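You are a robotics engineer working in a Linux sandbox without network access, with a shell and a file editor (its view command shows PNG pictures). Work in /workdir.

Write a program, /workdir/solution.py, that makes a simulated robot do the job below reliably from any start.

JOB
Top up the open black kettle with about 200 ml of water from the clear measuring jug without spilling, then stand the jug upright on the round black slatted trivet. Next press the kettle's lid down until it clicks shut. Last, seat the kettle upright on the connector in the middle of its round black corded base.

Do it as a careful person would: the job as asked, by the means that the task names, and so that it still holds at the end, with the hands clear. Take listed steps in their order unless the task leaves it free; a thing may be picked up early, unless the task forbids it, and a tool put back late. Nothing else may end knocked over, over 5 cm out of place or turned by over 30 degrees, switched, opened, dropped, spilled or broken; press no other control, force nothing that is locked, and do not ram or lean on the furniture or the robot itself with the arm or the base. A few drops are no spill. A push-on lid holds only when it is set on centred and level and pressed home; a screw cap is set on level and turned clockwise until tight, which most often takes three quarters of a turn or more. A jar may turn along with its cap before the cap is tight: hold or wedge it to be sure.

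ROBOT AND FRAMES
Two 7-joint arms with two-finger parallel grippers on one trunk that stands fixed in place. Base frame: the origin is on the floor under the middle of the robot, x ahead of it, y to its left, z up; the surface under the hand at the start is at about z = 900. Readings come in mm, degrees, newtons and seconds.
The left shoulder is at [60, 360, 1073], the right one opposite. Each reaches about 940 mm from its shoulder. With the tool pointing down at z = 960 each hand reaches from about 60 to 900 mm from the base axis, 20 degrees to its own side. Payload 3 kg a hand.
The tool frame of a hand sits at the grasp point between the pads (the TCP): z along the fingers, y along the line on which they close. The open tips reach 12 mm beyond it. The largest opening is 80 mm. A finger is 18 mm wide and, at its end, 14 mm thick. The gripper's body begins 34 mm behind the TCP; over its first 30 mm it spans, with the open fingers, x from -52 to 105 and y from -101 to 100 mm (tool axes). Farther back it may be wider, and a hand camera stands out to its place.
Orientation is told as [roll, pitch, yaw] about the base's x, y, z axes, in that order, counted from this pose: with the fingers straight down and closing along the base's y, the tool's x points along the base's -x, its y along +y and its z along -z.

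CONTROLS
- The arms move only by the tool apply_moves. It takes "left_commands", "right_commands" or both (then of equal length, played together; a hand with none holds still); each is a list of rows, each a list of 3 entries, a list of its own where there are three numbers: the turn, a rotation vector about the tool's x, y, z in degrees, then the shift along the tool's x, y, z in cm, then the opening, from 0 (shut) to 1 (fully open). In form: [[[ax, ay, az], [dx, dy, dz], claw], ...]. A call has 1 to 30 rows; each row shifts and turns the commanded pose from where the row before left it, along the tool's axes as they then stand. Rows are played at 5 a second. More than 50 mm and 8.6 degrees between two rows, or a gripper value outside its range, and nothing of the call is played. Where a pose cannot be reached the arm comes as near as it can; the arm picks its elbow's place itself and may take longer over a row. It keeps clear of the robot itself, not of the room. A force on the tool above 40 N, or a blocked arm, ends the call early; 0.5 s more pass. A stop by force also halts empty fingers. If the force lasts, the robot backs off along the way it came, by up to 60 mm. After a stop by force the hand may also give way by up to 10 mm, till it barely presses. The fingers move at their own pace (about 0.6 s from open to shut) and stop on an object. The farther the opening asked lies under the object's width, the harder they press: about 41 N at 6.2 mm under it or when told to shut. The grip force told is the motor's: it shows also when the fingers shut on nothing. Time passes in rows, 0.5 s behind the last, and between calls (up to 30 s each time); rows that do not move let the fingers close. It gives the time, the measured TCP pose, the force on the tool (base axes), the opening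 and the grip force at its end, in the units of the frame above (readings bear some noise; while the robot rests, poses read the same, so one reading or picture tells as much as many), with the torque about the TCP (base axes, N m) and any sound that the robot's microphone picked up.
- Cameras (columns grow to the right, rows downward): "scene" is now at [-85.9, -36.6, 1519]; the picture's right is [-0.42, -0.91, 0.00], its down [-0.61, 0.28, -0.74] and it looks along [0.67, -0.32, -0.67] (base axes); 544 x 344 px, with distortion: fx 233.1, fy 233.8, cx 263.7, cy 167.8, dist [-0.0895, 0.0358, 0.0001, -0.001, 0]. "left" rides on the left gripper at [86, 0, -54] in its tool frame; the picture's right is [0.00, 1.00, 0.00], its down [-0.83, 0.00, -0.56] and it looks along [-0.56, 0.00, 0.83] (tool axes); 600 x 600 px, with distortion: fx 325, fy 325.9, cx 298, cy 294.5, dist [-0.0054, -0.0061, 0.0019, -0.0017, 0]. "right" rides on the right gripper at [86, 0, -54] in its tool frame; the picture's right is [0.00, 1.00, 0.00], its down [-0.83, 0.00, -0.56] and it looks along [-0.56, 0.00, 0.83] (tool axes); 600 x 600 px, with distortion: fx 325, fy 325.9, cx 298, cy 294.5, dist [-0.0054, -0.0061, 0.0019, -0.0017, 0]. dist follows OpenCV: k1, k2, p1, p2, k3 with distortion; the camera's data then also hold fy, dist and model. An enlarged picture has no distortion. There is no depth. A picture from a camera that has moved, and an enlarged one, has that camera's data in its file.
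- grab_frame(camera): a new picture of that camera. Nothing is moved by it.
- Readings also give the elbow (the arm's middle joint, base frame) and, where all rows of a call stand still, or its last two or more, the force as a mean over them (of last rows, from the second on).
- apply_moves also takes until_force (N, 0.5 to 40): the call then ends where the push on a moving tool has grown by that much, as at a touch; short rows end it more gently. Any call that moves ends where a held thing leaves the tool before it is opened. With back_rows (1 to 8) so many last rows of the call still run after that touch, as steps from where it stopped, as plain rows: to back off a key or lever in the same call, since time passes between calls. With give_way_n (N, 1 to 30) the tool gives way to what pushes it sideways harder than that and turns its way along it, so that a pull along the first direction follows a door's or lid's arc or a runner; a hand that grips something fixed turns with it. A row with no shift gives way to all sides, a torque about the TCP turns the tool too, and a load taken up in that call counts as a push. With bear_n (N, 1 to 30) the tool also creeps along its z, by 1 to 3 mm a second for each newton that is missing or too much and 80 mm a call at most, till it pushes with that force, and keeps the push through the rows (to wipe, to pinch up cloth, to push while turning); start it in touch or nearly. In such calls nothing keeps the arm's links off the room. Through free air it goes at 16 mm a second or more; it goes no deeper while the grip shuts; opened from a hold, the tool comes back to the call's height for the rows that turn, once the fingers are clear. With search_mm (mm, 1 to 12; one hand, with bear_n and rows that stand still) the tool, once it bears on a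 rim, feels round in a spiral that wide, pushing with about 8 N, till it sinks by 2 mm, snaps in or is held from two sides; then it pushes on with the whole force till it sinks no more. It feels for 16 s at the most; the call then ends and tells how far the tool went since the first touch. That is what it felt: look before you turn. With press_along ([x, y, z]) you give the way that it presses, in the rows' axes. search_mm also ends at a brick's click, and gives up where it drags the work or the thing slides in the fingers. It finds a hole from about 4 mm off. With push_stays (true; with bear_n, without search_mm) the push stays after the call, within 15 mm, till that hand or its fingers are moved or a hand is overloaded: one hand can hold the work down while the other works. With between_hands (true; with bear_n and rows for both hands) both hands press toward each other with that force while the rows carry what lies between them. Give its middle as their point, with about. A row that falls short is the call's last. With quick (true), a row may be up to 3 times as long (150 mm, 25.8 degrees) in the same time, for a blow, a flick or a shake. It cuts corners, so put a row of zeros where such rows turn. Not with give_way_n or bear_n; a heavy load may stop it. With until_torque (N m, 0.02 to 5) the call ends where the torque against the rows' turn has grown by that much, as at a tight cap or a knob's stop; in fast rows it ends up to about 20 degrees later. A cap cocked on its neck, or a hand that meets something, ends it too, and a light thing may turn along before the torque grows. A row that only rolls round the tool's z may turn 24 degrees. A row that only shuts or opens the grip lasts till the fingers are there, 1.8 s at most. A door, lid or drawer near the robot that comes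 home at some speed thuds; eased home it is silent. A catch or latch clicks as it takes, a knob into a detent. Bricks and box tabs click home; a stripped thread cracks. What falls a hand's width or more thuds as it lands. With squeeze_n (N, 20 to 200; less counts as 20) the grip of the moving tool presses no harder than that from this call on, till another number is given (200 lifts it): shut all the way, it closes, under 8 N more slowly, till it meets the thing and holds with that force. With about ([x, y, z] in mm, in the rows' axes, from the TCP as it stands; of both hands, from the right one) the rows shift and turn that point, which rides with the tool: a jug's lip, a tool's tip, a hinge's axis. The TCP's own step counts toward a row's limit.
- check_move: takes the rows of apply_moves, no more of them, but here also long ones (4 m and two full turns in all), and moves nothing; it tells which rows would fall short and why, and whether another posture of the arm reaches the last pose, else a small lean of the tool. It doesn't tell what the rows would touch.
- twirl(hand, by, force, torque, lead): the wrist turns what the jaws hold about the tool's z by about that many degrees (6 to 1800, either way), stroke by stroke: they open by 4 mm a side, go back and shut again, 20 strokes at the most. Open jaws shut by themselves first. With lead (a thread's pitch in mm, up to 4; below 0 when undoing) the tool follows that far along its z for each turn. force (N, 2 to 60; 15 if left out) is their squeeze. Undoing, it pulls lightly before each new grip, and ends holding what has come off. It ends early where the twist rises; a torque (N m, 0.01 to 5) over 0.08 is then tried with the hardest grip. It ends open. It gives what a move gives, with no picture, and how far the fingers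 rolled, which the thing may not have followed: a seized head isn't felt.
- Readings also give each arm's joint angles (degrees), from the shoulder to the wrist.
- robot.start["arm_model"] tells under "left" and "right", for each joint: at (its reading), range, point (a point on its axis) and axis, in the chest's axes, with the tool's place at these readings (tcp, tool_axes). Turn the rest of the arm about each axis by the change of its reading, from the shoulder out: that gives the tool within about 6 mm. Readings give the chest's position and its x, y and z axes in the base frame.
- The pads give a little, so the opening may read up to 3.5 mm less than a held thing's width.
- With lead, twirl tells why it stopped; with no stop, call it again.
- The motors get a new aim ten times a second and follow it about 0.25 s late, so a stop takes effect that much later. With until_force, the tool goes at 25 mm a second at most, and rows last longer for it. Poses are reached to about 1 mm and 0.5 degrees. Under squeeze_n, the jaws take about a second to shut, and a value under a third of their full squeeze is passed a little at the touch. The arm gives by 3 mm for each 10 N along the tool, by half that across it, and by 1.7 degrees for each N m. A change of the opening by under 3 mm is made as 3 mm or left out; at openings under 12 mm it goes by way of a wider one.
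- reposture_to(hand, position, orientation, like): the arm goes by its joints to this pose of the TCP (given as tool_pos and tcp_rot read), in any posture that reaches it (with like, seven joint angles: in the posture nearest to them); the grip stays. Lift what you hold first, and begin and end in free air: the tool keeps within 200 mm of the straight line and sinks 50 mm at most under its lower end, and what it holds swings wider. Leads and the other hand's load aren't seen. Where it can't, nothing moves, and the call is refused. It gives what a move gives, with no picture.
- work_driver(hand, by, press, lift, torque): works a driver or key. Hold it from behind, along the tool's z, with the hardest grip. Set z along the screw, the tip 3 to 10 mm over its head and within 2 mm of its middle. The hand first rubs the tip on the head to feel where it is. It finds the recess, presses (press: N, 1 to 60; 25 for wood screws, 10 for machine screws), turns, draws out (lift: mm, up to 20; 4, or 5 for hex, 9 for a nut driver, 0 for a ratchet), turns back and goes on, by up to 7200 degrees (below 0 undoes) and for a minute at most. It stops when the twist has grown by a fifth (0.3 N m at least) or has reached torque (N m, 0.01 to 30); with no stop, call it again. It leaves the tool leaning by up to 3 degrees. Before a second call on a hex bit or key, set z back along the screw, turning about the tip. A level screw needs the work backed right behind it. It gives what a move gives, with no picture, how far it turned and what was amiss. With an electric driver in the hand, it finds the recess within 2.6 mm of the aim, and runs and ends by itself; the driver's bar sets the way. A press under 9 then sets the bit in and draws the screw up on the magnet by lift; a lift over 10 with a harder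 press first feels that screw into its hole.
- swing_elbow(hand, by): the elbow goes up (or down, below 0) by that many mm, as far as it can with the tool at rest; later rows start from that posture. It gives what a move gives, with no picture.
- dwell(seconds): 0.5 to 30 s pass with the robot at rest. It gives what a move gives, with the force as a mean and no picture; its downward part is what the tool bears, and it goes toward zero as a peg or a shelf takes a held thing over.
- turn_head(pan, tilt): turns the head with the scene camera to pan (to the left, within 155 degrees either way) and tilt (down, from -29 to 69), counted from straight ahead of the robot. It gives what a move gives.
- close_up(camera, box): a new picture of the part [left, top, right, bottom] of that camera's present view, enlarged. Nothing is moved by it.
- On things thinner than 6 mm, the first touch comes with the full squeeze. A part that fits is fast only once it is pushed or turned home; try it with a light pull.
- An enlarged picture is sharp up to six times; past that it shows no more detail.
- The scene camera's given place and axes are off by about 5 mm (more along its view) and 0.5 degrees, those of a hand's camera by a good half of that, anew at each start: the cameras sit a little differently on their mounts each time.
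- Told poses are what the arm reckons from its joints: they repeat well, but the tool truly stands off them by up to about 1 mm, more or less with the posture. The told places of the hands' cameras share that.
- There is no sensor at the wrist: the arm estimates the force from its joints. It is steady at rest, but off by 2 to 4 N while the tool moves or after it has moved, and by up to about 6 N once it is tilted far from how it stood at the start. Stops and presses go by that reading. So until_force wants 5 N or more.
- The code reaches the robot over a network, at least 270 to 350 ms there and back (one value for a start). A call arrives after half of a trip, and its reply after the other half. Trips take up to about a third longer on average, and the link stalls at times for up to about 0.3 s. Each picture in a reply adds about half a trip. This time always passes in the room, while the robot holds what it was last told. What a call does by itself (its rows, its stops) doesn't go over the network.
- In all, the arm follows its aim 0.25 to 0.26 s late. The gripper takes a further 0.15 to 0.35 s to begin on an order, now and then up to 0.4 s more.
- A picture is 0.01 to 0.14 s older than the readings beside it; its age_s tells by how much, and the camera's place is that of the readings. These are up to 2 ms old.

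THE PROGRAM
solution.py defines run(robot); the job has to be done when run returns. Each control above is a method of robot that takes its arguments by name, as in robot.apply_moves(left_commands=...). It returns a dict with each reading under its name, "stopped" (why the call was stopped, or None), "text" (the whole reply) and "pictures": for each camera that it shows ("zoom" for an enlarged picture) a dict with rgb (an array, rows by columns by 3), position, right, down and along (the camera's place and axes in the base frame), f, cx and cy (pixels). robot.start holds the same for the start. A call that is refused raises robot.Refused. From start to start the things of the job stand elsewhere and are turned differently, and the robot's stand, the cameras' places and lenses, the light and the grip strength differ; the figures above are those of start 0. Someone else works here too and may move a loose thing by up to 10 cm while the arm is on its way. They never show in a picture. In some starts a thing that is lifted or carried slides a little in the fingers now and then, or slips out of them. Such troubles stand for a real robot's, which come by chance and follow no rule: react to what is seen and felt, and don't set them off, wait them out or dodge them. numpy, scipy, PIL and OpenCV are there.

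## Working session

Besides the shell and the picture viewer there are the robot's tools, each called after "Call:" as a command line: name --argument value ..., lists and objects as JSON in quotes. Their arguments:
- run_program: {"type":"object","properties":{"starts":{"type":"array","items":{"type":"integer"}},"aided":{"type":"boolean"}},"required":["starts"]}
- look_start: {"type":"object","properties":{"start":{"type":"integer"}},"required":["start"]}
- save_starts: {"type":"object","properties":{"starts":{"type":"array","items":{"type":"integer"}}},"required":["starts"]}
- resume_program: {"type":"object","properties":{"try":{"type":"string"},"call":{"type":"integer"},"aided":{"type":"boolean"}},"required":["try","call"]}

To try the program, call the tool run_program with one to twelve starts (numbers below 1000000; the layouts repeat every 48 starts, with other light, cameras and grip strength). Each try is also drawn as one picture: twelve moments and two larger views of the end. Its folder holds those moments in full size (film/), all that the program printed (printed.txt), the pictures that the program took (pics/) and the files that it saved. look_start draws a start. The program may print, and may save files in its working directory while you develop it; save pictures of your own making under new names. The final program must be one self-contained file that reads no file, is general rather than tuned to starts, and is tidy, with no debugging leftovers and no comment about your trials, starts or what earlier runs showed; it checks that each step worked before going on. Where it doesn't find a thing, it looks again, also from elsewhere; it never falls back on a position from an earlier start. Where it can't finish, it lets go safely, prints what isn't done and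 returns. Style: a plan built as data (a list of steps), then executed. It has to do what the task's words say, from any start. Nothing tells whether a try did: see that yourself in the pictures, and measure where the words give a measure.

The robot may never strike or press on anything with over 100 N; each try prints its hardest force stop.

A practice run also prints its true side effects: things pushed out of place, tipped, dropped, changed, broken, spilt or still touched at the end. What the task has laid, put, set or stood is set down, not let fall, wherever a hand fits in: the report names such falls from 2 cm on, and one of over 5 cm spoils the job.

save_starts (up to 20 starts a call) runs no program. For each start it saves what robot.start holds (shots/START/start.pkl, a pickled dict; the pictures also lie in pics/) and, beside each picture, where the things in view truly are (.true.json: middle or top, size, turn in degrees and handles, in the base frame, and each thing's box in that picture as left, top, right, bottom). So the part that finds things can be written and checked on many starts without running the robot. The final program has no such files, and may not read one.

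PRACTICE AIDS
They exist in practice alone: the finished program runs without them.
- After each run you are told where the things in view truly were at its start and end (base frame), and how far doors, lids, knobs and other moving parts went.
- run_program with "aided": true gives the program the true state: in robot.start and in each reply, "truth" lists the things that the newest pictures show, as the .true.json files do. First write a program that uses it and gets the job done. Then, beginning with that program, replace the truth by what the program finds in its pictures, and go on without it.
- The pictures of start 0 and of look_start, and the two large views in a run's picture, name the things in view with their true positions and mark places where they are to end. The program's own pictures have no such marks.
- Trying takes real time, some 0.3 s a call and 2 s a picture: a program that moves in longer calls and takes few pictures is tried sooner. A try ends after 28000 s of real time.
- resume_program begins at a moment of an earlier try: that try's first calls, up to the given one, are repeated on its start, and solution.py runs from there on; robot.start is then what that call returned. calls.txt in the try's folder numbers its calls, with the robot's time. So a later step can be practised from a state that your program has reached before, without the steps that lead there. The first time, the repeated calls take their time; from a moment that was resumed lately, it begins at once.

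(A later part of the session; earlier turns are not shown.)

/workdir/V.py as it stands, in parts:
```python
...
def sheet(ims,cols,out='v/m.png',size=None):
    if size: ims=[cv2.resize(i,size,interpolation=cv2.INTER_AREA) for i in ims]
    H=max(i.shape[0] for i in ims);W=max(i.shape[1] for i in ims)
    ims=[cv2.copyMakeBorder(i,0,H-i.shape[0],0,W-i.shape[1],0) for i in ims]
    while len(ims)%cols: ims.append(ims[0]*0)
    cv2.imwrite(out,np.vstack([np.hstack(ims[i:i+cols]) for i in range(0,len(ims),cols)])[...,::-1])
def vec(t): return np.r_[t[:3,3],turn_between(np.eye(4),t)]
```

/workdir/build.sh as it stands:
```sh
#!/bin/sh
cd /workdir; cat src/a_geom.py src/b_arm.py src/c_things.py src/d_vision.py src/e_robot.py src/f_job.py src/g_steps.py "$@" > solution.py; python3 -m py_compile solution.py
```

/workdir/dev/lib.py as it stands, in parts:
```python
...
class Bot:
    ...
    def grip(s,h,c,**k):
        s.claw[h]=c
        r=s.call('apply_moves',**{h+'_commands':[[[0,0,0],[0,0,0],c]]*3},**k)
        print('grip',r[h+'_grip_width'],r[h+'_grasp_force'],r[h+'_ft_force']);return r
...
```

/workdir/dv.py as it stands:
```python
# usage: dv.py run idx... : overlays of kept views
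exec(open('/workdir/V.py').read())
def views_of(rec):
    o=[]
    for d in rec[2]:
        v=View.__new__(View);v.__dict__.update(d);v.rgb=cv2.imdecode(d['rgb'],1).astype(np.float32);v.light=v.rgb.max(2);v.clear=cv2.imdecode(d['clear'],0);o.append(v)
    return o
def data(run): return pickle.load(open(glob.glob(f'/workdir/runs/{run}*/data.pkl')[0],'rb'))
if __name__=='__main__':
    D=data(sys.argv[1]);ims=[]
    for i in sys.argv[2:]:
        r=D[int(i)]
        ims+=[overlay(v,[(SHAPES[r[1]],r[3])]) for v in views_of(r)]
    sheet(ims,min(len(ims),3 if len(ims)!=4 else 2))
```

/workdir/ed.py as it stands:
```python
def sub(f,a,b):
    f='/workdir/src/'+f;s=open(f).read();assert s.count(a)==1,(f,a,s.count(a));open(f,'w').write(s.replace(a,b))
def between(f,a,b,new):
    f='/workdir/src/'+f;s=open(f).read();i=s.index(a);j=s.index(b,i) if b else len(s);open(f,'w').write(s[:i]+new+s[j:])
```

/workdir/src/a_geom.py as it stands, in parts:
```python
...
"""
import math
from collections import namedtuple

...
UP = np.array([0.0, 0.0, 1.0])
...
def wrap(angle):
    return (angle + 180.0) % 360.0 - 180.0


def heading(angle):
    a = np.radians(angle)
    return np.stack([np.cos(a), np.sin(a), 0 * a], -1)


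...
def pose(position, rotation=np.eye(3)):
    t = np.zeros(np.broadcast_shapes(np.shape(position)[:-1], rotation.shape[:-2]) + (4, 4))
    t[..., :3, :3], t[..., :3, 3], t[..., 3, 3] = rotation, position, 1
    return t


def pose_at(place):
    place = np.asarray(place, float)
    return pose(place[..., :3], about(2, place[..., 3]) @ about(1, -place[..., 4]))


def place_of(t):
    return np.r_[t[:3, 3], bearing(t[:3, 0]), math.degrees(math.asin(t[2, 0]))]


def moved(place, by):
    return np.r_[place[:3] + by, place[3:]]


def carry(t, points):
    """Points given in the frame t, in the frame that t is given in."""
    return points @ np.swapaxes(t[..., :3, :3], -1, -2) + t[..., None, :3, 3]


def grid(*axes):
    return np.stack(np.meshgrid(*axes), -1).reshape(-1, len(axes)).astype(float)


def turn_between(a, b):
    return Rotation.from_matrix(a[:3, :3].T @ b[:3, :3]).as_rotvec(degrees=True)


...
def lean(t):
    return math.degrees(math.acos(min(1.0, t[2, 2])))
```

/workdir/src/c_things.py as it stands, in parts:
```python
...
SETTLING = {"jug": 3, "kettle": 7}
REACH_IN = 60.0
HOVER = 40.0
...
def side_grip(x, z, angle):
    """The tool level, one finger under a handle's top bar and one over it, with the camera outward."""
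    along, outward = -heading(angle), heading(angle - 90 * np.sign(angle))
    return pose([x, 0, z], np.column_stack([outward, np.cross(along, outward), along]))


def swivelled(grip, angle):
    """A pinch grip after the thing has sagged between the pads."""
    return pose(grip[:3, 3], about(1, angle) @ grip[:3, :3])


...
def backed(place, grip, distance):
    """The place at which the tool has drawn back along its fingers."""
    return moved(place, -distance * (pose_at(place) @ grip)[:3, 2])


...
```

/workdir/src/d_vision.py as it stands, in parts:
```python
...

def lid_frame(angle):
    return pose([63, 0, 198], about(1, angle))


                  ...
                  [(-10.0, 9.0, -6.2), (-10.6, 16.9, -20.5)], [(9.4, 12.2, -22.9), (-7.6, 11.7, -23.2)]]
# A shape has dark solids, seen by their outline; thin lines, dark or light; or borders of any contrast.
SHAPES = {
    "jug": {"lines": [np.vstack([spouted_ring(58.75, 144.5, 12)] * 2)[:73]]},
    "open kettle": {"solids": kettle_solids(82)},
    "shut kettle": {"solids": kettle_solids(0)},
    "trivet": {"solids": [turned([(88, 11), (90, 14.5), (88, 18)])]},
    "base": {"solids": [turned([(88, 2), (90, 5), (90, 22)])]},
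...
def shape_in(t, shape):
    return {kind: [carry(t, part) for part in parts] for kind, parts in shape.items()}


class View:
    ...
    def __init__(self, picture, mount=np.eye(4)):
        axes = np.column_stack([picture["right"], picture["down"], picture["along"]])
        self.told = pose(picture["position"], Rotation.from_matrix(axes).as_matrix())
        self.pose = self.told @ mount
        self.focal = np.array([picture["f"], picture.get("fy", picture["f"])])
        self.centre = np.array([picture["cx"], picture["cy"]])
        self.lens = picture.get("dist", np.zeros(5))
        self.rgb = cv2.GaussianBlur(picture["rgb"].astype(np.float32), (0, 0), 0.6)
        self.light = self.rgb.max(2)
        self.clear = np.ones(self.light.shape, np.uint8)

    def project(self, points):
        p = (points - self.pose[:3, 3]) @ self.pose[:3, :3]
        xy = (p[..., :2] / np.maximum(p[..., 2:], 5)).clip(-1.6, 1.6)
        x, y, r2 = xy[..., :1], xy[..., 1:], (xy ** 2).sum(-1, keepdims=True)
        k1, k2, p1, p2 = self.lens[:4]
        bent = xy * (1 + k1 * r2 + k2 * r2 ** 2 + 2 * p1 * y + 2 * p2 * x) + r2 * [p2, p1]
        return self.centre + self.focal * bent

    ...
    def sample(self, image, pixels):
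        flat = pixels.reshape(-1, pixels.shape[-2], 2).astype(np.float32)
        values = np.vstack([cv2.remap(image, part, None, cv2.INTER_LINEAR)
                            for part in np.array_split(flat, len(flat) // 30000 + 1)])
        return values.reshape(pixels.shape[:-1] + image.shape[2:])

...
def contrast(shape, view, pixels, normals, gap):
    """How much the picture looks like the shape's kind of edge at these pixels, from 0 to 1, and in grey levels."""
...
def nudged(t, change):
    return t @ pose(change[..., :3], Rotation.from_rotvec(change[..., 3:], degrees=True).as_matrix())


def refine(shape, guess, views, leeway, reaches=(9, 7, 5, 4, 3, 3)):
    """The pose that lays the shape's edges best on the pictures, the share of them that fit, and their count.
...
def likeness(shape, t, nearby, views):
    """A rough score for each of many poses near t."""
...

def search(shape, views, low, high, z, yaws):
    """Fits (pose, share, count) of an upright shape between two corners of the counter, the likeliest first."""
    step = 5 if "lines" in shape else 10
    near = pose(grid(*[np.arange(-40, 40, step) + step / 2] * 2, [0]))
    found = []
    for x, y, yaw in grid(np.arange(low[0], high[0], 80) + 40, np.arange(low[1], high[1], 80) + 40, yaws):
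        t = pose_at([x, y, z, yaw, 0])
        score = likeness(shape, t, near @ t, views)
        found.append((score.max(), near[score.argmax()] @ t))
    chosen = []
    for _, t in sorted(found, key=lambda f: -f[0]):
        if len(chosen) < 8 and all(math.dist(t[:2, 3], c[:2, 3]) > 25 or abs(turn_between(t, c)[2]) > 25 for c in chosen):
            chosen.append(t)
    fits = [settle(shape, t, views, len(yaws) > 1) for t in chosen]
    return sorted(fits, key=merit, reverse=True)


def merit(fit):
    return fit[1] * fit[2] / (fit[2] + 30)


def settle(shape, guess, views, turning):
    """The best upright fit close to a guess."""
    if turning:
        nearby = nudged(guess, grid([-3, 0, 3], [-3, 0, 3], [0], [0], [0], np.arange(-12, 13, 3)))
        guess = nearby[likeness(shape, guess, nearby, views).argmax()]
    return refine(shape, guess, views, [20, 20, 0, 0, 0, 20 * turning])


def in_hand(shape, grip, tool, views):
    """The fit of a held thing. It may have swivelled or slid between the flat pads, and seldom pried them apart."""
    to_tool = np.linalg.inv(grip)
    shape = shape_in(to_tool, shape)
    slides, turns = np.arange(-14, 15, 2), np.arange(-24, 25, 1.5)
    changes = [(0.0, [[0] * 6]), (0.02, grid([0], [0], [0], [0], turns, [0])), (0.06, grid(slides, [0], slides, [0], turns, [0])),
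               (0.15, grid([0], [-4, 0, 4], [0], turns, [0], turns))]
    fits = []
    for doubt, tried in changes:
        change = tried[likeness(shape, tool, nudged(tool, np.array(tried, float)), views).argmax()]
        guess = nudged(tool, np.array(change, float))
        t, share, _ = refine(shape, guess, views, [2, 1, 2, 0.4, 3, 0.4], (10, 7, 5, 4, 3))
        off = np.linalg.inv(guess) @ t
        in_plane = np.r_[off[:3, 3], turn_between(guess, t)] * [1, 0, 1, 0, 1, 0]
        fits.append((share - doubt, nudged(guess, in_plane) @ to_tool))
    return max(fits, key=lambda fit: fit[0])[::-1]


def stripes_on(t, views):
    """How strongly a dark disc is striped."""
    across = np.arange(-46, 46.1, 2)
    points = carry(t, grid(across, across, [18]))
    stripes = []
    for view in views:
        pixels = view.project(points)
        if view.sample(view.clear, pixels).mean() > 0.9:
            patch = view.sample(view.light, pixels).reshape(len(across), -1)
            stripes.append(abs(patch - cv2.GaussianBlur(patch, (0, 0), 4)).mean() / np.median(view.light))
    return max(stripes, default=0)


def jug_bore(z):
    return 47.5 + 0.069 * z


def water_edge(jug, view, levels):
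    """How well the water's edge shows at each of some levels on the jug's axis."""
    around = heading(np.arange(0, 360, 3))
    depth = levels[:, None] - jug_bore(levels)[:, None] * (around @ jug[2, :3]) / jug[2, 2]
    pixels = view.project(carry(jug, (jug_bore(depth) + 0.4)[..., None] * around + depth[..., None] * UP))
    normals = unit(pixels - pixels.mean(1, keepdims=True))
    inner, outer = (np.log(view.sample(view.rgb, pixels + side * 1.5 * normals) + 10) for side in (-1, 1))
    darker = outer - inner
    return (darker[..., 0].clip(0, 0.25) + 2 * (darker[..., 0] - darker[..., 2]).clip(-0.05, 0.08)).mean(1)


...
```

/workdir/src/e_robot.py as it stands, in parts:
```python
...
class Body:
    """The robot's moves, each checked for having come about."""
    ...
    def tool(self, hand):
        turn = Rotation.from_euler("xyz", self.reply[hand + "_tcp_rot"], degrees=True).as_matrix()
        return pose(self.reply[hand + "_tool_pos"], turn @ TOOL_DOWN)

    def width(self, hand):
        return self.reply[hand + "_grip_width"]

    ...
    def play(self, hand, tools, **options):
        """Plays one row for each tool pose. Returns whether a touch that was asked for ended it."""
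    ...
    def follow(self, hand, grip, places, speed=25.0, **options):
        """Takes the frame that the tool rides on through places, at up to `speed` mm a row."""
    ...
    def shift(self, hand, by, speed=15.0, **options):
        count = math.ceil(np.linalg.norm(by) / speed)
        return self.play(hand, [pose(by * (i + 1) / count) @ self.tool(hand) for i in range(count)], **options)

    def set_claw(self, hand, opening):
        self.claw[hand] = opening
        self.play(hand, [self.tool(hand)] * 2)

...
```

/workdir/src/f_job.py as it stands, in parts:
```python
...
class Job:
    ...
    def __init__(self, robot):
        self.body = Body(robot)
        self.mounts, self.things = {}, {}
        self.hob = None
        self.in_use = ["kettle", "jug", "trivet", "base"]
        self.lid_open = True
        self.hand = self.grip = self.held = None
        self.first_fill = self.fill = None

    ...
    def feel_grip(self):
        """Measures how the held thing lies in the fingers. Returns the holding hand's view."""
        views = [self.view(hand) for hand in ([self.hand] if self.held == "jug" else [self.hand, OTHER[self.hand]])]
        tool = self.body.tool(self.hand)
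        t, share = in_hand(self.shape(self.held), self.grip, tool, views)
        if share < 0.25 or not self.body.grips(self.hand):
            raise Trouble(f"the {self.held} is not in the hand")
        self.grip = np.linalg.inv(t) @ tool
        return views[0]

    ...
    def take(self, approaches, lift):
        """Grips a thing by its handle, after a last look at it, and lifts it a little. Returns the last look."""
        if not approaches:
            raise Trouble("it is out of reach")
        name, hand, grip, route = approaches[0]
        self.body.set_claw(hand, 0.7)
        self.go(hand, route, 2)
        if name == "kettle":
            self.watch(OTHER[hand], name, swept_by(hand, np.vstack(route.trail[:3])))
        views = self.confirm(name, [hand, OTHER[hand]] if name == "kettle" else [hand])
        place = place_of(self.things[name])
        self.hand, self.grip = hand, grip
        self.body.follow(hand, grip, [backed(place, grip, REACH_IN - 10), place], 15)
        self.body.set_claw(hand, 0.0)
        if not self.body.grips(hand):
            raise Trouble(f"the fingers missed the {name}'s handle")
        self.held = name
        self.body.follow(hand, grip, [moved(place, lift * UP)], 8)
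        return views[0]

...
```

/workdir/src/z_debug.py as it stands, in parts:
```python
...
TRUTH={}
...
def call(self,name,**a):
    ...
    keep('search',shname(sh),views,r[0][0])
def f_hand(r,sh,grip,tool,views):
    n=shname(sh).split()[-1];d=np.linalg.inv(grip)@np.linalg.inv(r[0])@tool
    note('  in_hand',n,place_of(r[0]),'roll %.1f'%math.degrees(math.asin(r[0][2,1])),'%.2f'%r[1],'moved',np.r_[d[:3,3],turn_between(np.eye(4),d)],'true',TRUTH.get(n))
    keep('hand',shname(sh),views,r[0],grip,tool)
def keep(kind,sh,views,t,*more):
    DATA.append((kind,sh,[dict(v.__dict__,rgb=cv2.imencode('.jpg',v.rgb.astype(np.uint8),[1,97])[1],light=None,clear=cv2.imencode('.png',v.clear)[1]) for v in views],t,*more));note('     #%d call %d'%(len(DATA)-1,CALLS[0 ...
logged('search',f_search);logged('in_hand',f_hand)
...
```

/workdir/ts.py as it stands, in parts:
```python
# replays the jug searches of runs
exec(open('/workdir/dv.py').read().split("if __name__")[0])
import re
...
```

View /workdir/v/m.png

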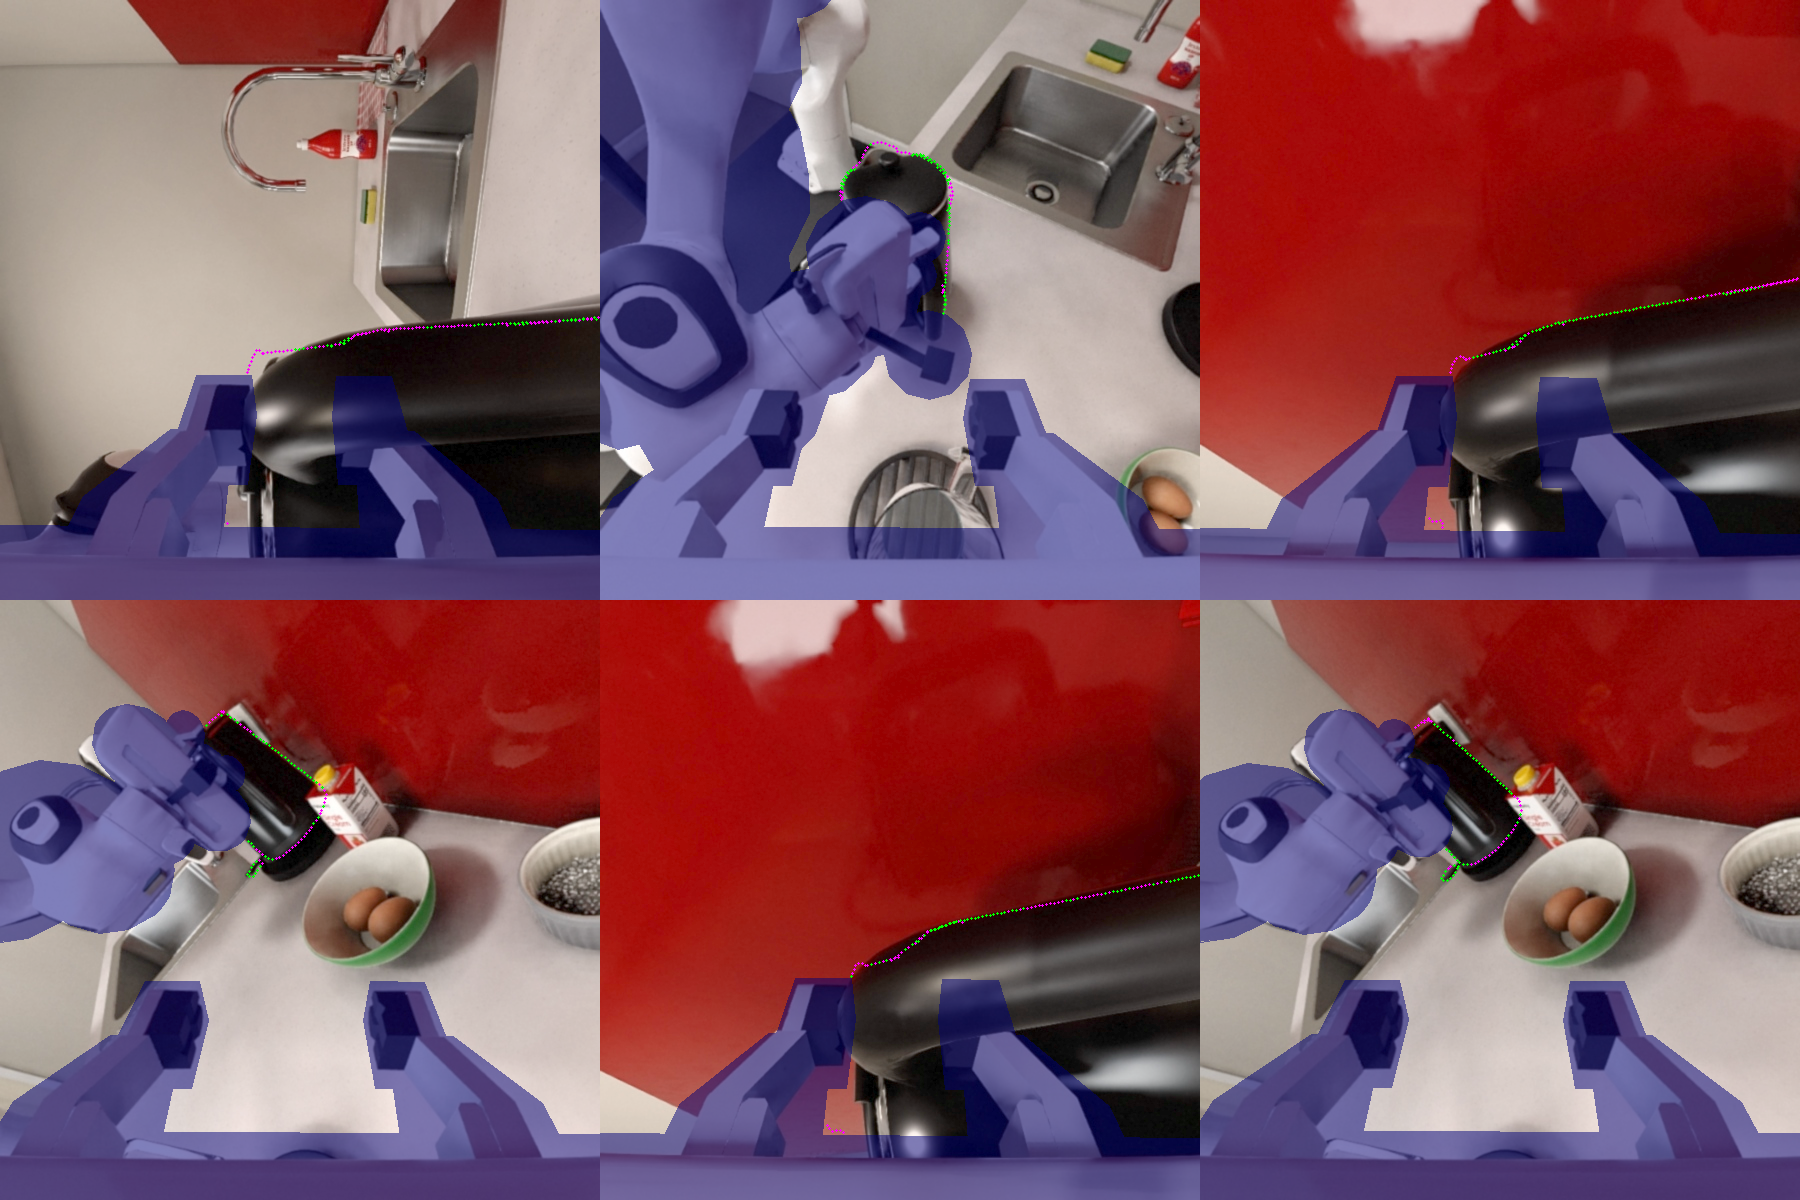

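```bash
cd /workdir && cat > /tmp/t.py <<'E'
import sys;sys.argv=['x']
exec(open('/workdir/dv.py').read().split("if __name__")[0])
ims=[]
for run,i in(('024_start9',8),('024_start9',10),('024_start4',8),('024_start10',6),('023_start11',6),('023_start11',45)):
    r=data(run)[i];print(r[0],r[1]);v=views_of(r)[0];t=r[3]
    a=np.arange(20,150,.2);z=np.arange(140,0,-.2);A,Z=np.meshgrid(a,z)
    best=None
    for s in(1,-1):
        P=heading(s*A)*(jug_bore(Z)+2.2)[...,None]+Z[...,None]*UP
        im=v.sample(v.rgb,v.project(carry(t,P.reshape(-1,3))).reshape(*A.shape,2))
        red=(im[...,0]-im[...,1]);sc=(red-cv2.GaussianBlur(red,(0,0),8)).clip(0,30).mean()
        if best is None or sc>best[0]: best=(sc,s,im)
    print(best[:2]);im=best[2].clip(0,255).astype(np.uint8).copy()
    for k in range(20,150,10): cv2.line(im,((k-20)*5,0),((k-20)*5,12),(0,0,255));cv2.putText(im,str(k),((k-20)*5,24),0,.35,(0,0,255))
    for k in range(0,140,10): cv2.line(im,(0,(140-k)*5),(12,(140-k)*5),(0,0,255));cv2.putText(im,str(k),(14,(140-k)*5),0,.35,(0,0,255))
    ims.append(im)
sheet(ims,3)
E
OMP_NUM_THREADS=1 python3 /tmp/t.py
```

```text
hand jug
(np.float32(0.32285804), -1)
hand jug
(np.float32(0.47605857), -1)
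hand jug
(np.float32(0.31343848), -1)
hand jug
(np.float32(0.4554073), -1)
hand jug
(np.float32(0.26471603), -1)
hand jug
(np.float32(0.315663), -1)
```

View /workdir/v/m.png

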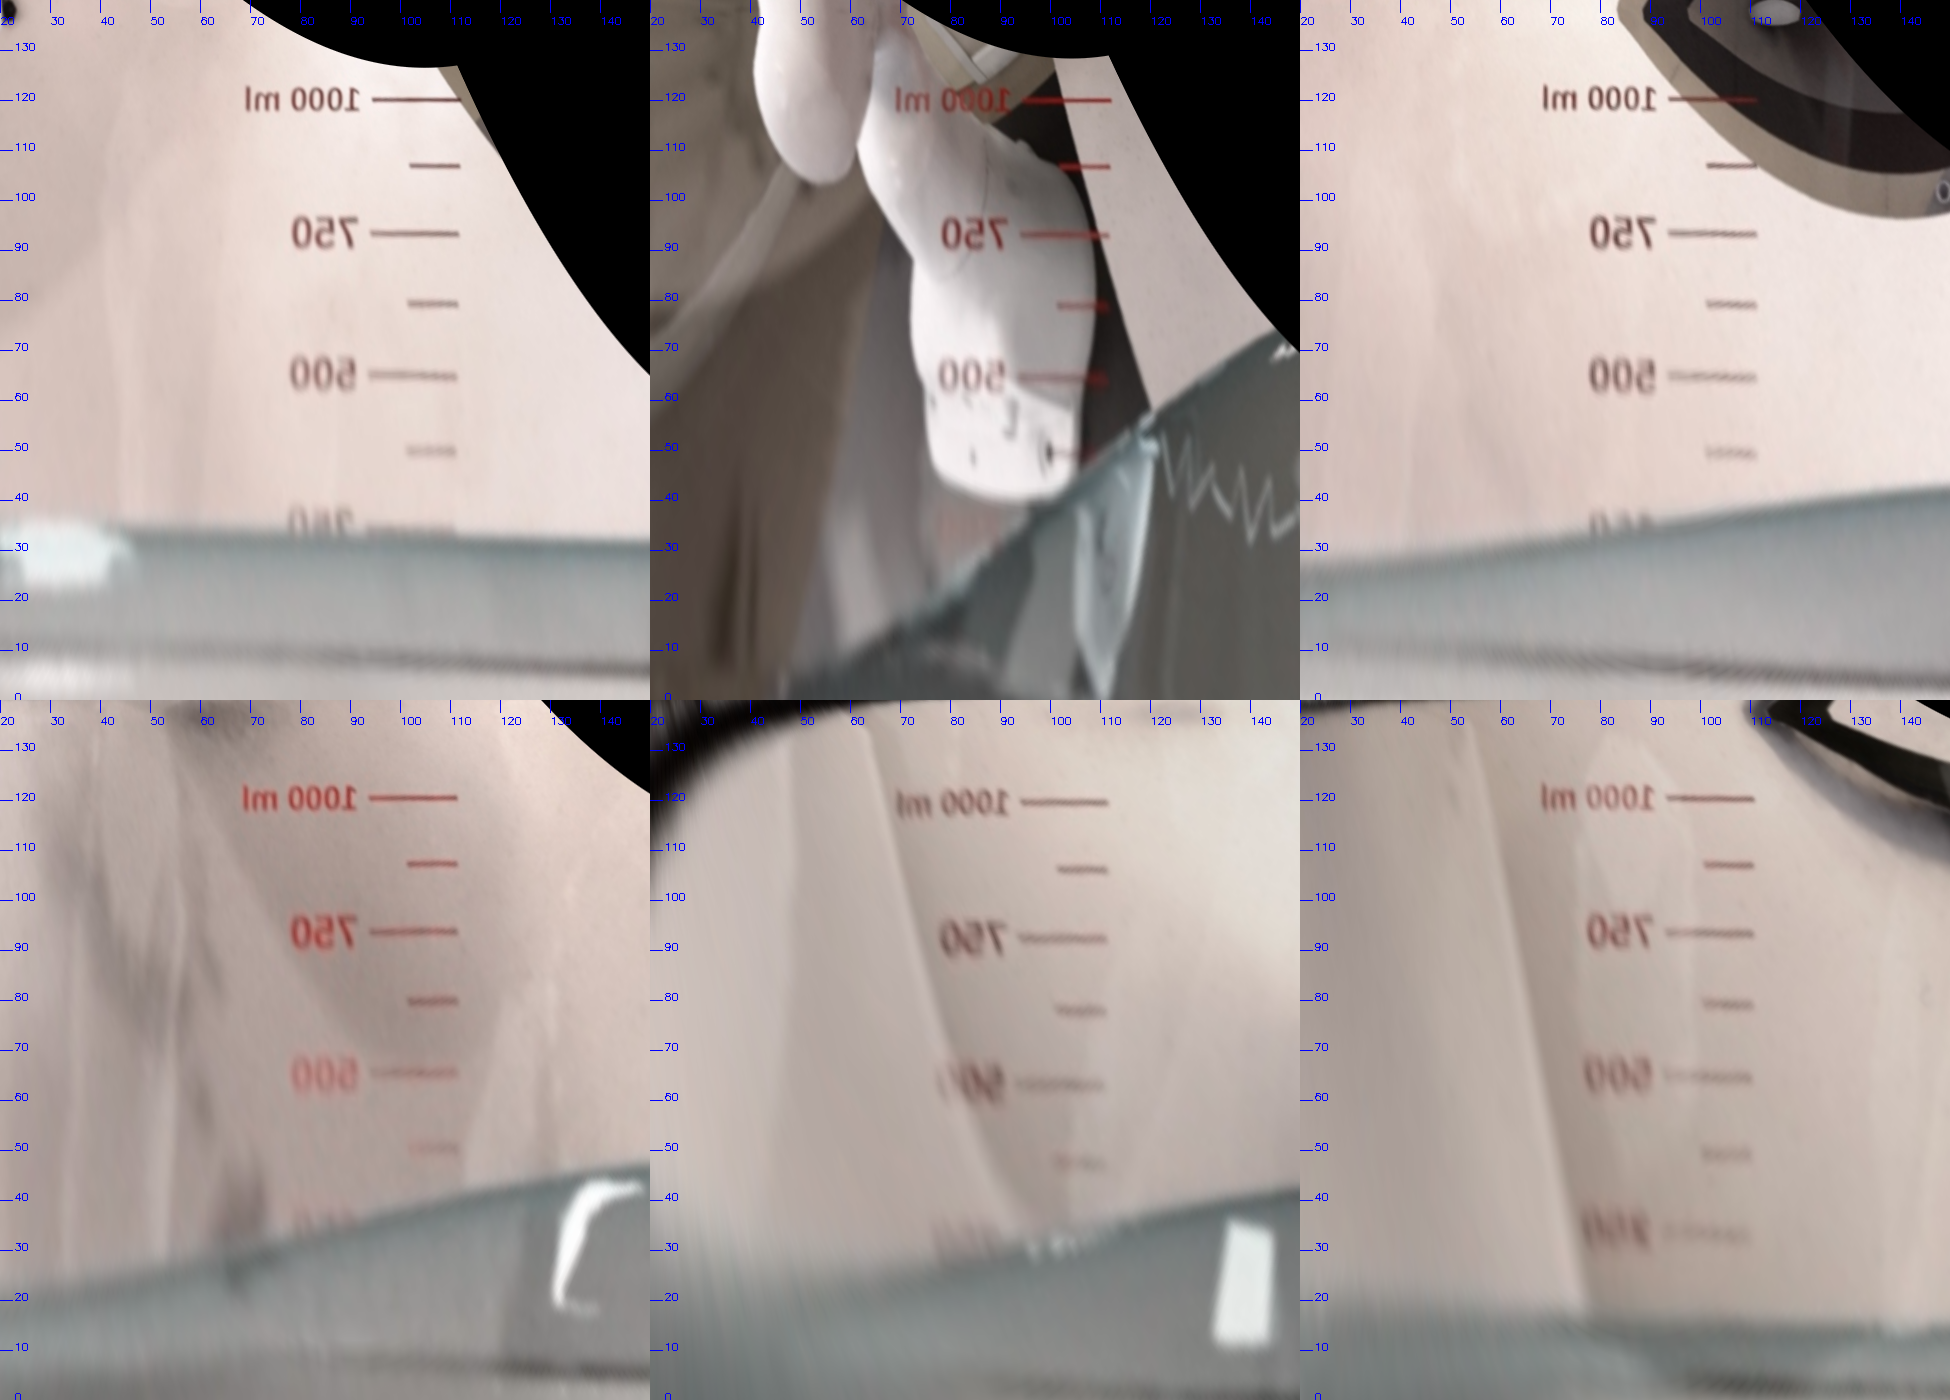

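```bash
cd /workdir && cat > /tmp/e.py <<'E'
from ed import *
sub('d_vision.py','''def lid_frame(angle):''','''def jug_bore(z):
    return 47.5 + 0.069 * z


def jug_scale():
    """Points on the jug's red scale: its lines, and the figures beside the long ones."""
    marks = [(120.2, 70), (107, 102), (93.5, 79), (79.3, 102), (64.8, 79), (49.7, 102)]
    return np.vstack([heading(-np.arange(first, 111.5, 2.0)) * (jug_bore(z) + 2.2) + z * UP for z, first in marks])


def lid_frame(angle):''')
sub('d_vision.py','''def jug_bore(z):
    return 47.5 + 0.069 * z


def water_edge''','def water_edge')
sub('d_vision.py','''[:73]]},''','''[:73]], "marks": [jug_scale()]},''')
sub('d_vision.py','''or borders of any contrast.\n''','''or borders of any contrast.\n# It may bear red marks.\n''')
sub('d_vision.py','''        self.clear = np.ones(''','''        self.red = cv2.GaussianBlur(np.log((self.rgb[..., 0] + 15) / (self.rgb[..., 1] + 15)), (0, 0), 1)
        self.clear = np.ones(''')
between('d_vision.py','def search(','def merit','''def marks_on(shape, poses, views):
    """How well a shape's marks, if it has any, show in some poses: from 0 to 1."""
    score = np.zeros(np.shape(poses)[:-2])
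    for view, points in itertools.product(views, shape.get("marks", [])):
        under, on, over = (view.sample(view.red, view.project(carry(poses, points + z * UP))) for z in (-6.5, 0, 6.5))
        score += ((on - np.maximum(under, over)) / 0.06).clip(0, 1).mean(-1) / len(views)
    return score


def search(shape, views, low, high, z, yaws):
    """Fits (pose, share, count) of an upright shape between two corners of the counter, the likeliest first."""
    step = 5 if "lines" in shape else 10
    near = pose(grid(*[np.arange(-40, 40, step) + step / 2] * 2, [0]))
    found = []
    for x, y, yaw in grid(np.arange(low[0], high[0], 80) + 40, np.arange(low[1], high[1], 80) + 40, yaws):
        t = pose_at([x, y, z, yaw, 0])
        score = likeness(shape, t, near @ t, views)
        found.append((score.max(), near[score.argmax()] @ t))
    chosen = []
    for _, t in sorted(found, key=lambda f: -f[0]):
        if len(chosen) < 8 and all(math.dist(t[:2, 3], c[:2, 3]) > 25 or abs(turn_between(t, c)[2]) > 25 for c in chosen):
            chosen.append(t)
    fits = [settle(shape, t, views, len(yaws) > 1) for t in chosen]
    return sorted(fits, key=merit, reverse=True)


''')
between('d_vision.py','def in_hand(','def stripes_on','''def in_hand(shape, play, taken, grip, tool, views):
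    """The pose and share of a held thing's fit. Since it was taken it may have sagged, and seldom slid, within its play."""
    pivot = pose(taken[:3, 3])
    shape = shape_in(np.linalg.inv(pivot), shape)
    first, last = (tool @ np.linalg.inv(g) @ pivot for g in (taken, grip))
    slides = [np.arange(-14, 15, 2) if leeway >= 2 else [0] for leeway in play[:3]]
    sags = np.arange(-33, 12, 1.0)
    tried = [(0.0, last[None]), (0.02, nudged(first, grid([0], [0], [0], [0], sags, [0]))),
             (0.02, nudged(last, grid([0], [0], [0], [0], sags, [0]))),
             (0.1, nudged(first, grid(*slides, [0], sags, [0])))]
    fits = []
    for doubt, poses in tried:
        guess = poses[(likeness(shape, last, poses, views) + 0.3 * marks_on(shape, poses, views)).argmax()]
        t, share, _ = refine(shape, guess, views, np.maximum(play, [1, 1, 1, 0.4, 0.4, 0.4]), (10, 7, 5, 4, 3))
        change = np.r_[(np.linalg.inv(guess) @ t)[:3, 3], turn_between(guess, t)] * np.sign(play)
        fits.append((share + marks_on(shape, t, views) - doubt, nudged(guess, change) @ np.linalg.inv(pivot), share))
    return max(fits, key=lambda fit: fit[0])[1:]


''')
sub('a_geom.py','import math\n','import itertools\nimport math\n')
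sub('c_things.py','REACH_IN = 60.0','''# How far a thing commonly shifts along and turns about its own axes in the fingers.
PLAY = {"jug": [2, 0, 2, 0, 3, 0], "kettle": [2, 1, 0, 0.7, 3, 1.5]}
REACH_IN = 60.0''')
E
PYTHONPATH=. python3 /tmp/e.py; sed -i "s/v.light=v.rgb.max(2);/v.light=v.rgb.max(2);v.red=cv2.GaussianBlur(np.log((v.rgb[...,0]+15)\/(v.rgb[...,1]+15)),(0,0),1);/" dv.py
cat > th.py <<'E'
# replay in-hand fits: th.py kind run...
import sys,re;A=sys.argv[1:];sys.argv=['x']
exec(open('/workdir/dv.py').read().split("if __name__")[0])
def nums(s): return np.array(re.findall(r'-?\d+\.?\d*',s),float)
for run in A[1:]:
    D=data(run);L=open(glob.glob(f'/workdir/runs/{run}*/log.txt')[0]).read().split('\n');new=True;print(run)
    for l,m in zip(L,L[1:]):
        if 'took' in l: new=True
        if 'in_hand '+A[0] not in l or 'true [' not in l: continue
        i=int(nums(m)[0]);r=D[i];tr=nums(l.split('true')[1])
        if new: taken=grip=r[4];new=False
        t0=time.time();t,s=in_hand(SHAPES[r[1]],PLAY[A[0]],taken,grip,r[5],views_of(r));grip=np.linalg.inv(t)@r[5]
        c=carry(t,np.array([[15.5,0,72.5] if A[0]=='jug' else [31.5,0,98]]))[0];tc=tr[:2]+(15.5 if A[0]=='jug' else 31.5)*heading(tr[3])[:2]
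        P=pose(taken[:3,3]);d=np.linalg.inv(r[5]@np.linalg.inv(taken)@P)@t@P
        print(' #%d'%i,'lean %.1f (old %.1f) true %.0f'%(lean(t),lean(r[3]),tr[4]),'dxy',c[:2]-tc,'dyaw %.1f'%wrap(place_of(t)[3]-tr[3]),'%.2f'%s,'marks %.2f'%marks_on(SHAPES[r[1]],t,views_of(r)),vec(d),'%.1fs'%(time.time()-t0))
E
OMP_NUM_THREADS=1 python3 th.py jug 024_start9 024_start10 2>&1 | cut -c1-150; OMP_NUM_THREADS=1 python3 th.py kettle 024_start9 024_start10 2>&1 | cut -c1-150
```

```text
024_start9
 #8 lean 0.5 (old 0.4) true 0 dxy [0.2 0.2] dyaw -0.3 0.72 marks 0.74 [ 0.5  0.   0.3  0.   0.5 -0. ] 1.1s
 #9 lean 21.2 (old 21.4) true 22 dxy [-1.1  0.7] dyaw 0.5 0.90 marks 0.89 [ 1.3  0.   0.1  0.  -1.2  0. ] 0.8s
 #10 lean 43.5 (old 43.7) true 45 dxy [-0.2  0.9] dyaw -0.3 0.94 marks 0.92 [ 0.9  0.   0.   0.  -1.   0. ] 0.8s
 #11 lean 50.0 (old 50.3) true 51 dxy [ 0.2 -0.2] dyaw -0.3 0.96 marks 0.78 [ 1.5  0.   0.2  0.  -1.   0. ] 0.9s
 #12 lean 74.2 (old 61.2) true 75 dxy [0.8 0.1] dyaw 0.3 0.85 marks 0.90 [ 1.4  0.   0.3  0.  -0.9  0. ] 0.8s
 #13 lean 90.5 (old 77.6) true 91 dxy [1.1 0.6] dyaw 3.5 0.90 marks 0.73 [ 0.6  0.   0.7 -0.  -0.5  0. ] 0.9s
 #14 lean 14.5 (old 9.2) true 14 dxy [1.  1.8] dyaw -0.0 0.70 marks 0.79 [ 1.5  0.   0.7  0.  -2.   0. ] 0.8s
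 #15 lean 22.9 (old 0.6) true 23 dxy [0.9 0.7] dyaw 0.4 0.83 marks 0.75 [ 1.3  0.   0.8 -0.  -1.2  0. ] 0.7s
 #16 lean 22.5 (old 0.7) true 23 dxy [0.9 0.5] dyaw 0.3 0.81 marks 0.94 [ 0.9  0.   0.9 -0.  -1.2  0. ] 0.8s
024_start10
 #6 lean 13.5 (old 13.5) true 13 dxy [0.4 1.3] dyaw -0.2 0.89 marks 0.91 [  0.7  -0.   -0.1  -0.  -13.2   0. ] 0.7s
 #7 lean 22.2 (old 22.2) true 22 dxy [-1.4  0.7] dyaw 0.1 0.92 marks 0.73 [  1.2   0.   -0.3  -0.  -15.4   0. ] 0.6s
 #8 lean 44.2 (old 44.1) true 44 dxy [-1.2 -0.1] dyaw -0.3 0.92 marks 0.86 [  1.    0.   -0.4   0.  -16.    0. ] 0.6s
 #9 lean 49.8 (old 49.7) true 50 dxy [-1.   0.4] dyaw 0.3 0.95 marks 0.89 [  1.3   0.   -0.4  -0.  -15.3   0. ] 0.6s
 #10 lean 71.8 (old 71.6) true 71 dxy [-0.7  0.9] dyaw 0.2 0.95 marks 0.82 [  1.1   0.    0.   -0.  -15.4   0. ] 0.6s
 #11 lean 74.4 (old 74.3) true 74 dxy [-0.4 -0. ] dyaw 0.1 0.94 marks 0.97 [  1.2   0.   -0.5  -0.  -15.5   0. ] 0.6s
 #12 lean 0.8 (old 0.7) true 0 dxy [0.5 0.6] dyaw -0.2 0.88 marks 0.70 [  0.9   0.   -0.1  -0.  -16.    0. ] 0.6s
 #13 lean 3.1 (old 3.1) true 3 dxy [0.5 0.9] dyaw 0.4 0.98 marks 0.91 [  1.    0.   -0.9  -0.  -18.7   0. ] 0.6s
 #14 lean 0.3 (old 0.2) true 0 dxy [-0.2  0.1] dyaw -0.3 0.98 marks 0.91 [  0.9   0.   -1.2  -0.  -18.8   0. ] 0.6s
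024_start9
 #27 lean 2.3 (old 0.7) true 2 dxy [0.2 0. ] dyaw -0.5 0.90 marks 0.00 [2.1 0.6 0.  0.4 1.6 0. ] 0.3s
 #28 lean 1.4 (old 0.7) true 1 dxy [0.9 0.6] dyaw -1.1 0.74 marks 0.00 [1.5 1.6 0.  0.7 1.5 0.1] 0.3s
 #29 lean 1.8 (old 0.5) true 2 dxy [0.5 1.5] dyaw -0.9 0.74 marks 0.00 [0.2 0.8 0.  0.5 1.2 0.5] 0.2s
024_start10
 #20 lean 7.2 (old 0.4) true 9 dxy [-1.2 -1.6] dyaw 0.7 0.83 marks 0.00 [-0.3  1.8 -0.  -0.3 -7.6 -0.5] 0.2s
 #21 lean 13.8 (old 7.8) true 13 dxy [-1.9 -6.3] dyaw -2.1 0.68 marks 0.00 [  1.3   1.5   0.3   0.6 -14.   -1. ] 0.2s
 #22 lean 8.7 (old 0.6) true 10 dxy [-0.8 -3.8] dyaw -2.0 0.66 marks 0.00 [  1.9   1.4   0.5   2.6 -13.9  -0.3] 0.3s
 #23 lean 17.0 (old 20.5) true 17 dxy [-14.4 -13.2] dyaw 14.5 0.53 marks 0.00 [  1.5   0.1   0.3   3.2 -23.4  -0.2] 0.3s
 #24 lean 41.7 (old 2.7) true 12 dxy [-39.1 -53.3] dyaw 31.7 0.66 marks 0.00 [  2.4   0.4   0.9   3.1 -32.9  -0.1] 0.3s
 #30 lean 8.4 (old 9.8) true 10 dxy [0.4 0.5] dyaw -0.2 0.71 marks 0.00 [-1.   0.7 -0.1  0.8 -8.1 -0.2] 0.3s
 #31 lean 3.1 (old 1.1) true 16 dxy [-3.3  6.4] dyaw 1.6 0.69 marks 0.00 [ -3.7  -0.7  -0.5   1.2 -13.6   0. ] 0.2s
 #32 lean 6.5 (old 0.7) true 10 dxy [-8.3  4.4] dyaw 4.2 0.81 marks 0.00 [-13.7  -1.    0.1  -1.3 -16.6   1.1] 0.2s
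 #38 lean 6.1 (old 7.7) true 7 dxy [-0.5 -1.8] dyaw -0.4 0.90 marks 0.00 [ 0.5 -0.8 -0.   0.8 -5.8 -0.3] 0.3s
 #39 lean 8.1 (old 0.9) true 11 dxy [-2.2 -1.3] dyaw -0.7 0.67 marks 0.00 [ -0.2  -0.2  -0.1   2.9 -15.1   3.4] 0.2s
 #40 lean 12.8 (old 2.6) true 17 dxy [ 0.6 -5.1] dyaw -3.3 0.48 marks 0.00 [  1.8  -0.4   0.4   2.4 -19.2   4.1] 0.2s
 #41 lean 27.3 (old 25.8) true 10 dxy [ 13.1 -38.6] dyaw -6.7 0.40 marks 0.00 [  0.5  -0.3  -0.7   3.  -35.5   4. ] 0.2s
 #42 lean 40.5 (old 4.0) true 16 dxy [ -3.  -41.4] dyaw 3.8 0.53 marks 0.00 [  1.9   0.2   0.8   0.1 -23.   -0. ] 0.3s
 #43 lean 33.6 (old 2.5) true 10 dxy [ -9.7 -37.4] dyaw 7.8 0.45 marks 0.00 [  3.2   0.5   1.3   0.5 -18.5  -2.5] 0.2s
```

```bash
cd /workdir && cat > /tmp/e.py <<'E'
from ed import *
sub('f_job.py','in_hand(self.shape(self.held), self.grip, tool, views)','in_hand(self.shape(self.held), PLAY[self.held], self.taken, self.grip, tool, views)')
sub('f_job.py','self.hand = self.grip = self.held = None','self.hand = self.held = self.taken = self.grip = None')
sub('f_job.py','self.hand, self.grip = hand, grip','self.hand, self.taken, self.grip = hand, grip, grip')
sub('z_debug.py','def f_hand(r,sh,grip,tool,views):','def f_hand(r,sh,play,grip,last,tool,views):')
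sub('z_debug.py','light=None,','light=None,red=None,')
sub('z_debug.py',"d=np.linalg.inv(grip)@np.linalg.inv(r[0])@tool","P=pose(grip[:3,3]);d=np.linalg.inv(tool@np.linalg.inv(grip)@P)@r[0]@P")
E
PYTHONPATH=. python3 /tmp/e.py; sed -n 96,107p runs/024_start10/calls.txt | tr '\n' ';'; cat > /tmp/x.py <<'E'
def run(robot):
    b=Body(robot);b.claw['left']=0.7;h='left'
    def tr():
        for c in('right','left'): b.call('grab_frame',camera=c)
        return TRUTH['kettle']
    for x,a,d in((88,-55,0),(81,-55,0),(81,-50,0),(81,-50,-2),(79,-60,2),(84,-48,-3)):
        g=side_grip(x,179,a)@pose([0,0,d]);p=tr()*[1,1,1,1,0];o=[]
        try:
            b.follow(h,g,[backed(p,g,60)],15);b.follow(h,g,[p],12);f0=b.reply['left_ft_force'];p1=tr()-p;b.set_claw(h,0.0);o.append((b.width(h),tr()[4]))
            b.follow(h,g,[moved(p,70*UP)],8);o.append((b.width(h),tr()[4]))
            b.follow(h,g,[p+[150,100,70,-25,0]],25);b.follow(h,g,[moved(p,70*UP)],25);t=tr();o.append((b.width(h),t[4]));F=b.reply['left_ft_force']
            s=t[4]
            if s>3:
                for k in range(2):
                    gs=swivelled_k(g,s);b.follow(h,gs,[moved(p,70*UP)],8);t=tr();o.append((b.width(h),t[4],round(t[3]-p[3])));s+=t[4]
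                b.follow(h,gs,[moved(p,2*UP)],5)
            else: b.follow(h,g,[moved(p,2*UP)],5)
            b.set_claw(h,0.7);b.shift(h,-60*b.tool(h)[:3,2])
        except Trouble as e: print(e);break
        print((x,a,d),f0,p1[[0,1,3]],[tuple(float(v) for v in i) for i in o],F)
def swivelled_k(g,s): return swivelled(g,s)
E
./build.sh src/z_debug.py /tmp/x.py
```

```text
96 224.7 s reposture_to;97 226.6 s reposture_to;98 229.4 s reposture_to;99 231.3 s reposture_to;100 231.6 s grab_frame;101 232.2 s grab_frame;102 236.1 s apply_moves;103 237.7 s apply_moves;104 240.8 s apply_moves;105 241.1 s grab_frame;106 241.6 s grab_frame;107 244.4 s reposture_to;
```

Call:
resume_program --try "runs/024_start10" --call 99 --aided true

```text
start 10: the program ran to its end; ended at 420 s after 126 calls; force stops 0; side effects: none; picture: runs/026_start10/film.png
truly, at the start (base frame, mm): measuring jug middle [370.0, -204.0, 972.0], turned 70.0 degrees; kettle middle [447.0, 61.0, 998.0], turned -41.0 degrees; trivet top [630.0, -208.0, 918.0], turned 111.0 degrees; kettle lid middle [464.0, 48.0, 1156.0], turned to 81.8 degrees (shut 0.0, open 82.0); kettle base top [931.0, 264.0, 917.0], turned -25.0 degrees
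truly, at the end (base frame, mm): measuring jug middle [631.0, -192.0, 990.0], turned 94.0 degrees; kettle middle [449.0, 58.0, 998.0], turned -44.0 degrees; trivet top [630.0, -208.0, 918.0], turned 111.0 degrees; kettle lid middle [429.0, 77.0, 1099.0], turned to -0.0 degrees (shut 0.0, open 82.0); kettle base top [931.0, 264.0, 917.0], turned -25.0 degrees; kettle switch middle [400.0, -29.0, 922.0], turned to 0.0 degrees (shut 0.0, open 14.0); trivet middle [630.0, -208.0, 909.0], turned 111.0 degrees; top drawer unit drawer middle [590.0, -100.0, 777.0], slid to 0.0 (shut 0.0, open 635.0); egg middle [884.0, -21.0, 929.0], turned 86.0 degrees; egg dish middle [885.0, -40.0, 934.0], turned -90.0 degrees; egg middle [890.0, -61.0, 928.0], turned -127.0 degrees
truly, parts that move: kettle lid turns from 0 (shut) to 82 (open) degrees: 81.8 at the start, -0 to 81.8 on the way, -0 at the end; hob power key slides from 0 (shut) to 2 (open) mm: -0 at the start, -0 to -0 on the way, -0 at the end; minus key slides from 0 (shut) to 2 (open) mm: -0 at the start, -0 to -0 on the way, -0 at the end; plus key slides from 0 (shut) to 2 (open) mm: -0 at the start, -0 to -0 on the way, -0 at the end; left zone key slides from 0 (shut) to 2 (open) mm: -0 at the start, -0 to -0 on the way, -0 at the end; kettle switch turns from 0 (shut) to 14 (open) degrees: 0 at the start, 0 to 0 on the way, 0 at the end; right zone key slides from 0 (shut) to 2 (open) mm: -0 at the start, -0 to -0 on the way, -0 at the end; top drawer unit drawer slides from 0 (shut) to 635 (open) mm: 0 at the start, 0 to 0 on the way, 0 at the end
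(88, -55, 0) [3.9, -0.6, 0.6] [0. 0. 0.] [(25.4, 0.0), (27.0, 4.0), (28.1, 8.0), (29.4, 5.0, 3.0), (31.1, 7.0, 4.0)] [3.7, 0.6, -11.9]
(81, -55, 0) [2.6, -0.1, 0.2] [0. 0. 0.] [(25.1, 0.0), (25.4, 1.0), (25.9, 2.0)] [2.8, 0.0, -11.3]
(81, -50, 0) [2.2, -0.3, 1.5] [0. 0. 0.] [(25.1, 0.0), (27.0, 5.0), (27.3, 6.0), (27.3, 1.0, -2.0), (27.3, 1.0, -2.0)] [4.6, -0.9, -11.6]
(81, -50, -2) [2.7, -0.6, -0.3] [0. 0. 0.] [(25.1, 0.0), (25.1, 1.0), (25.4, 3.0)] [3.8, 0.8, -12.2]
(79, -60, 2) [2.9, -0.5, 0.7] [0. 0. 0.] [(24.8, 0.0), (25.1, 1.0), (25.9, 3.0)] [5.1, 0.0, -10.8]
(84, -48, -3) [3.0, 0.3, 1.1] [0. 0. 0.] [(25.4, 0.0), (25.4, 1.0), (25.7, 2.0)] [3.0, -0.5, -10.4]
```

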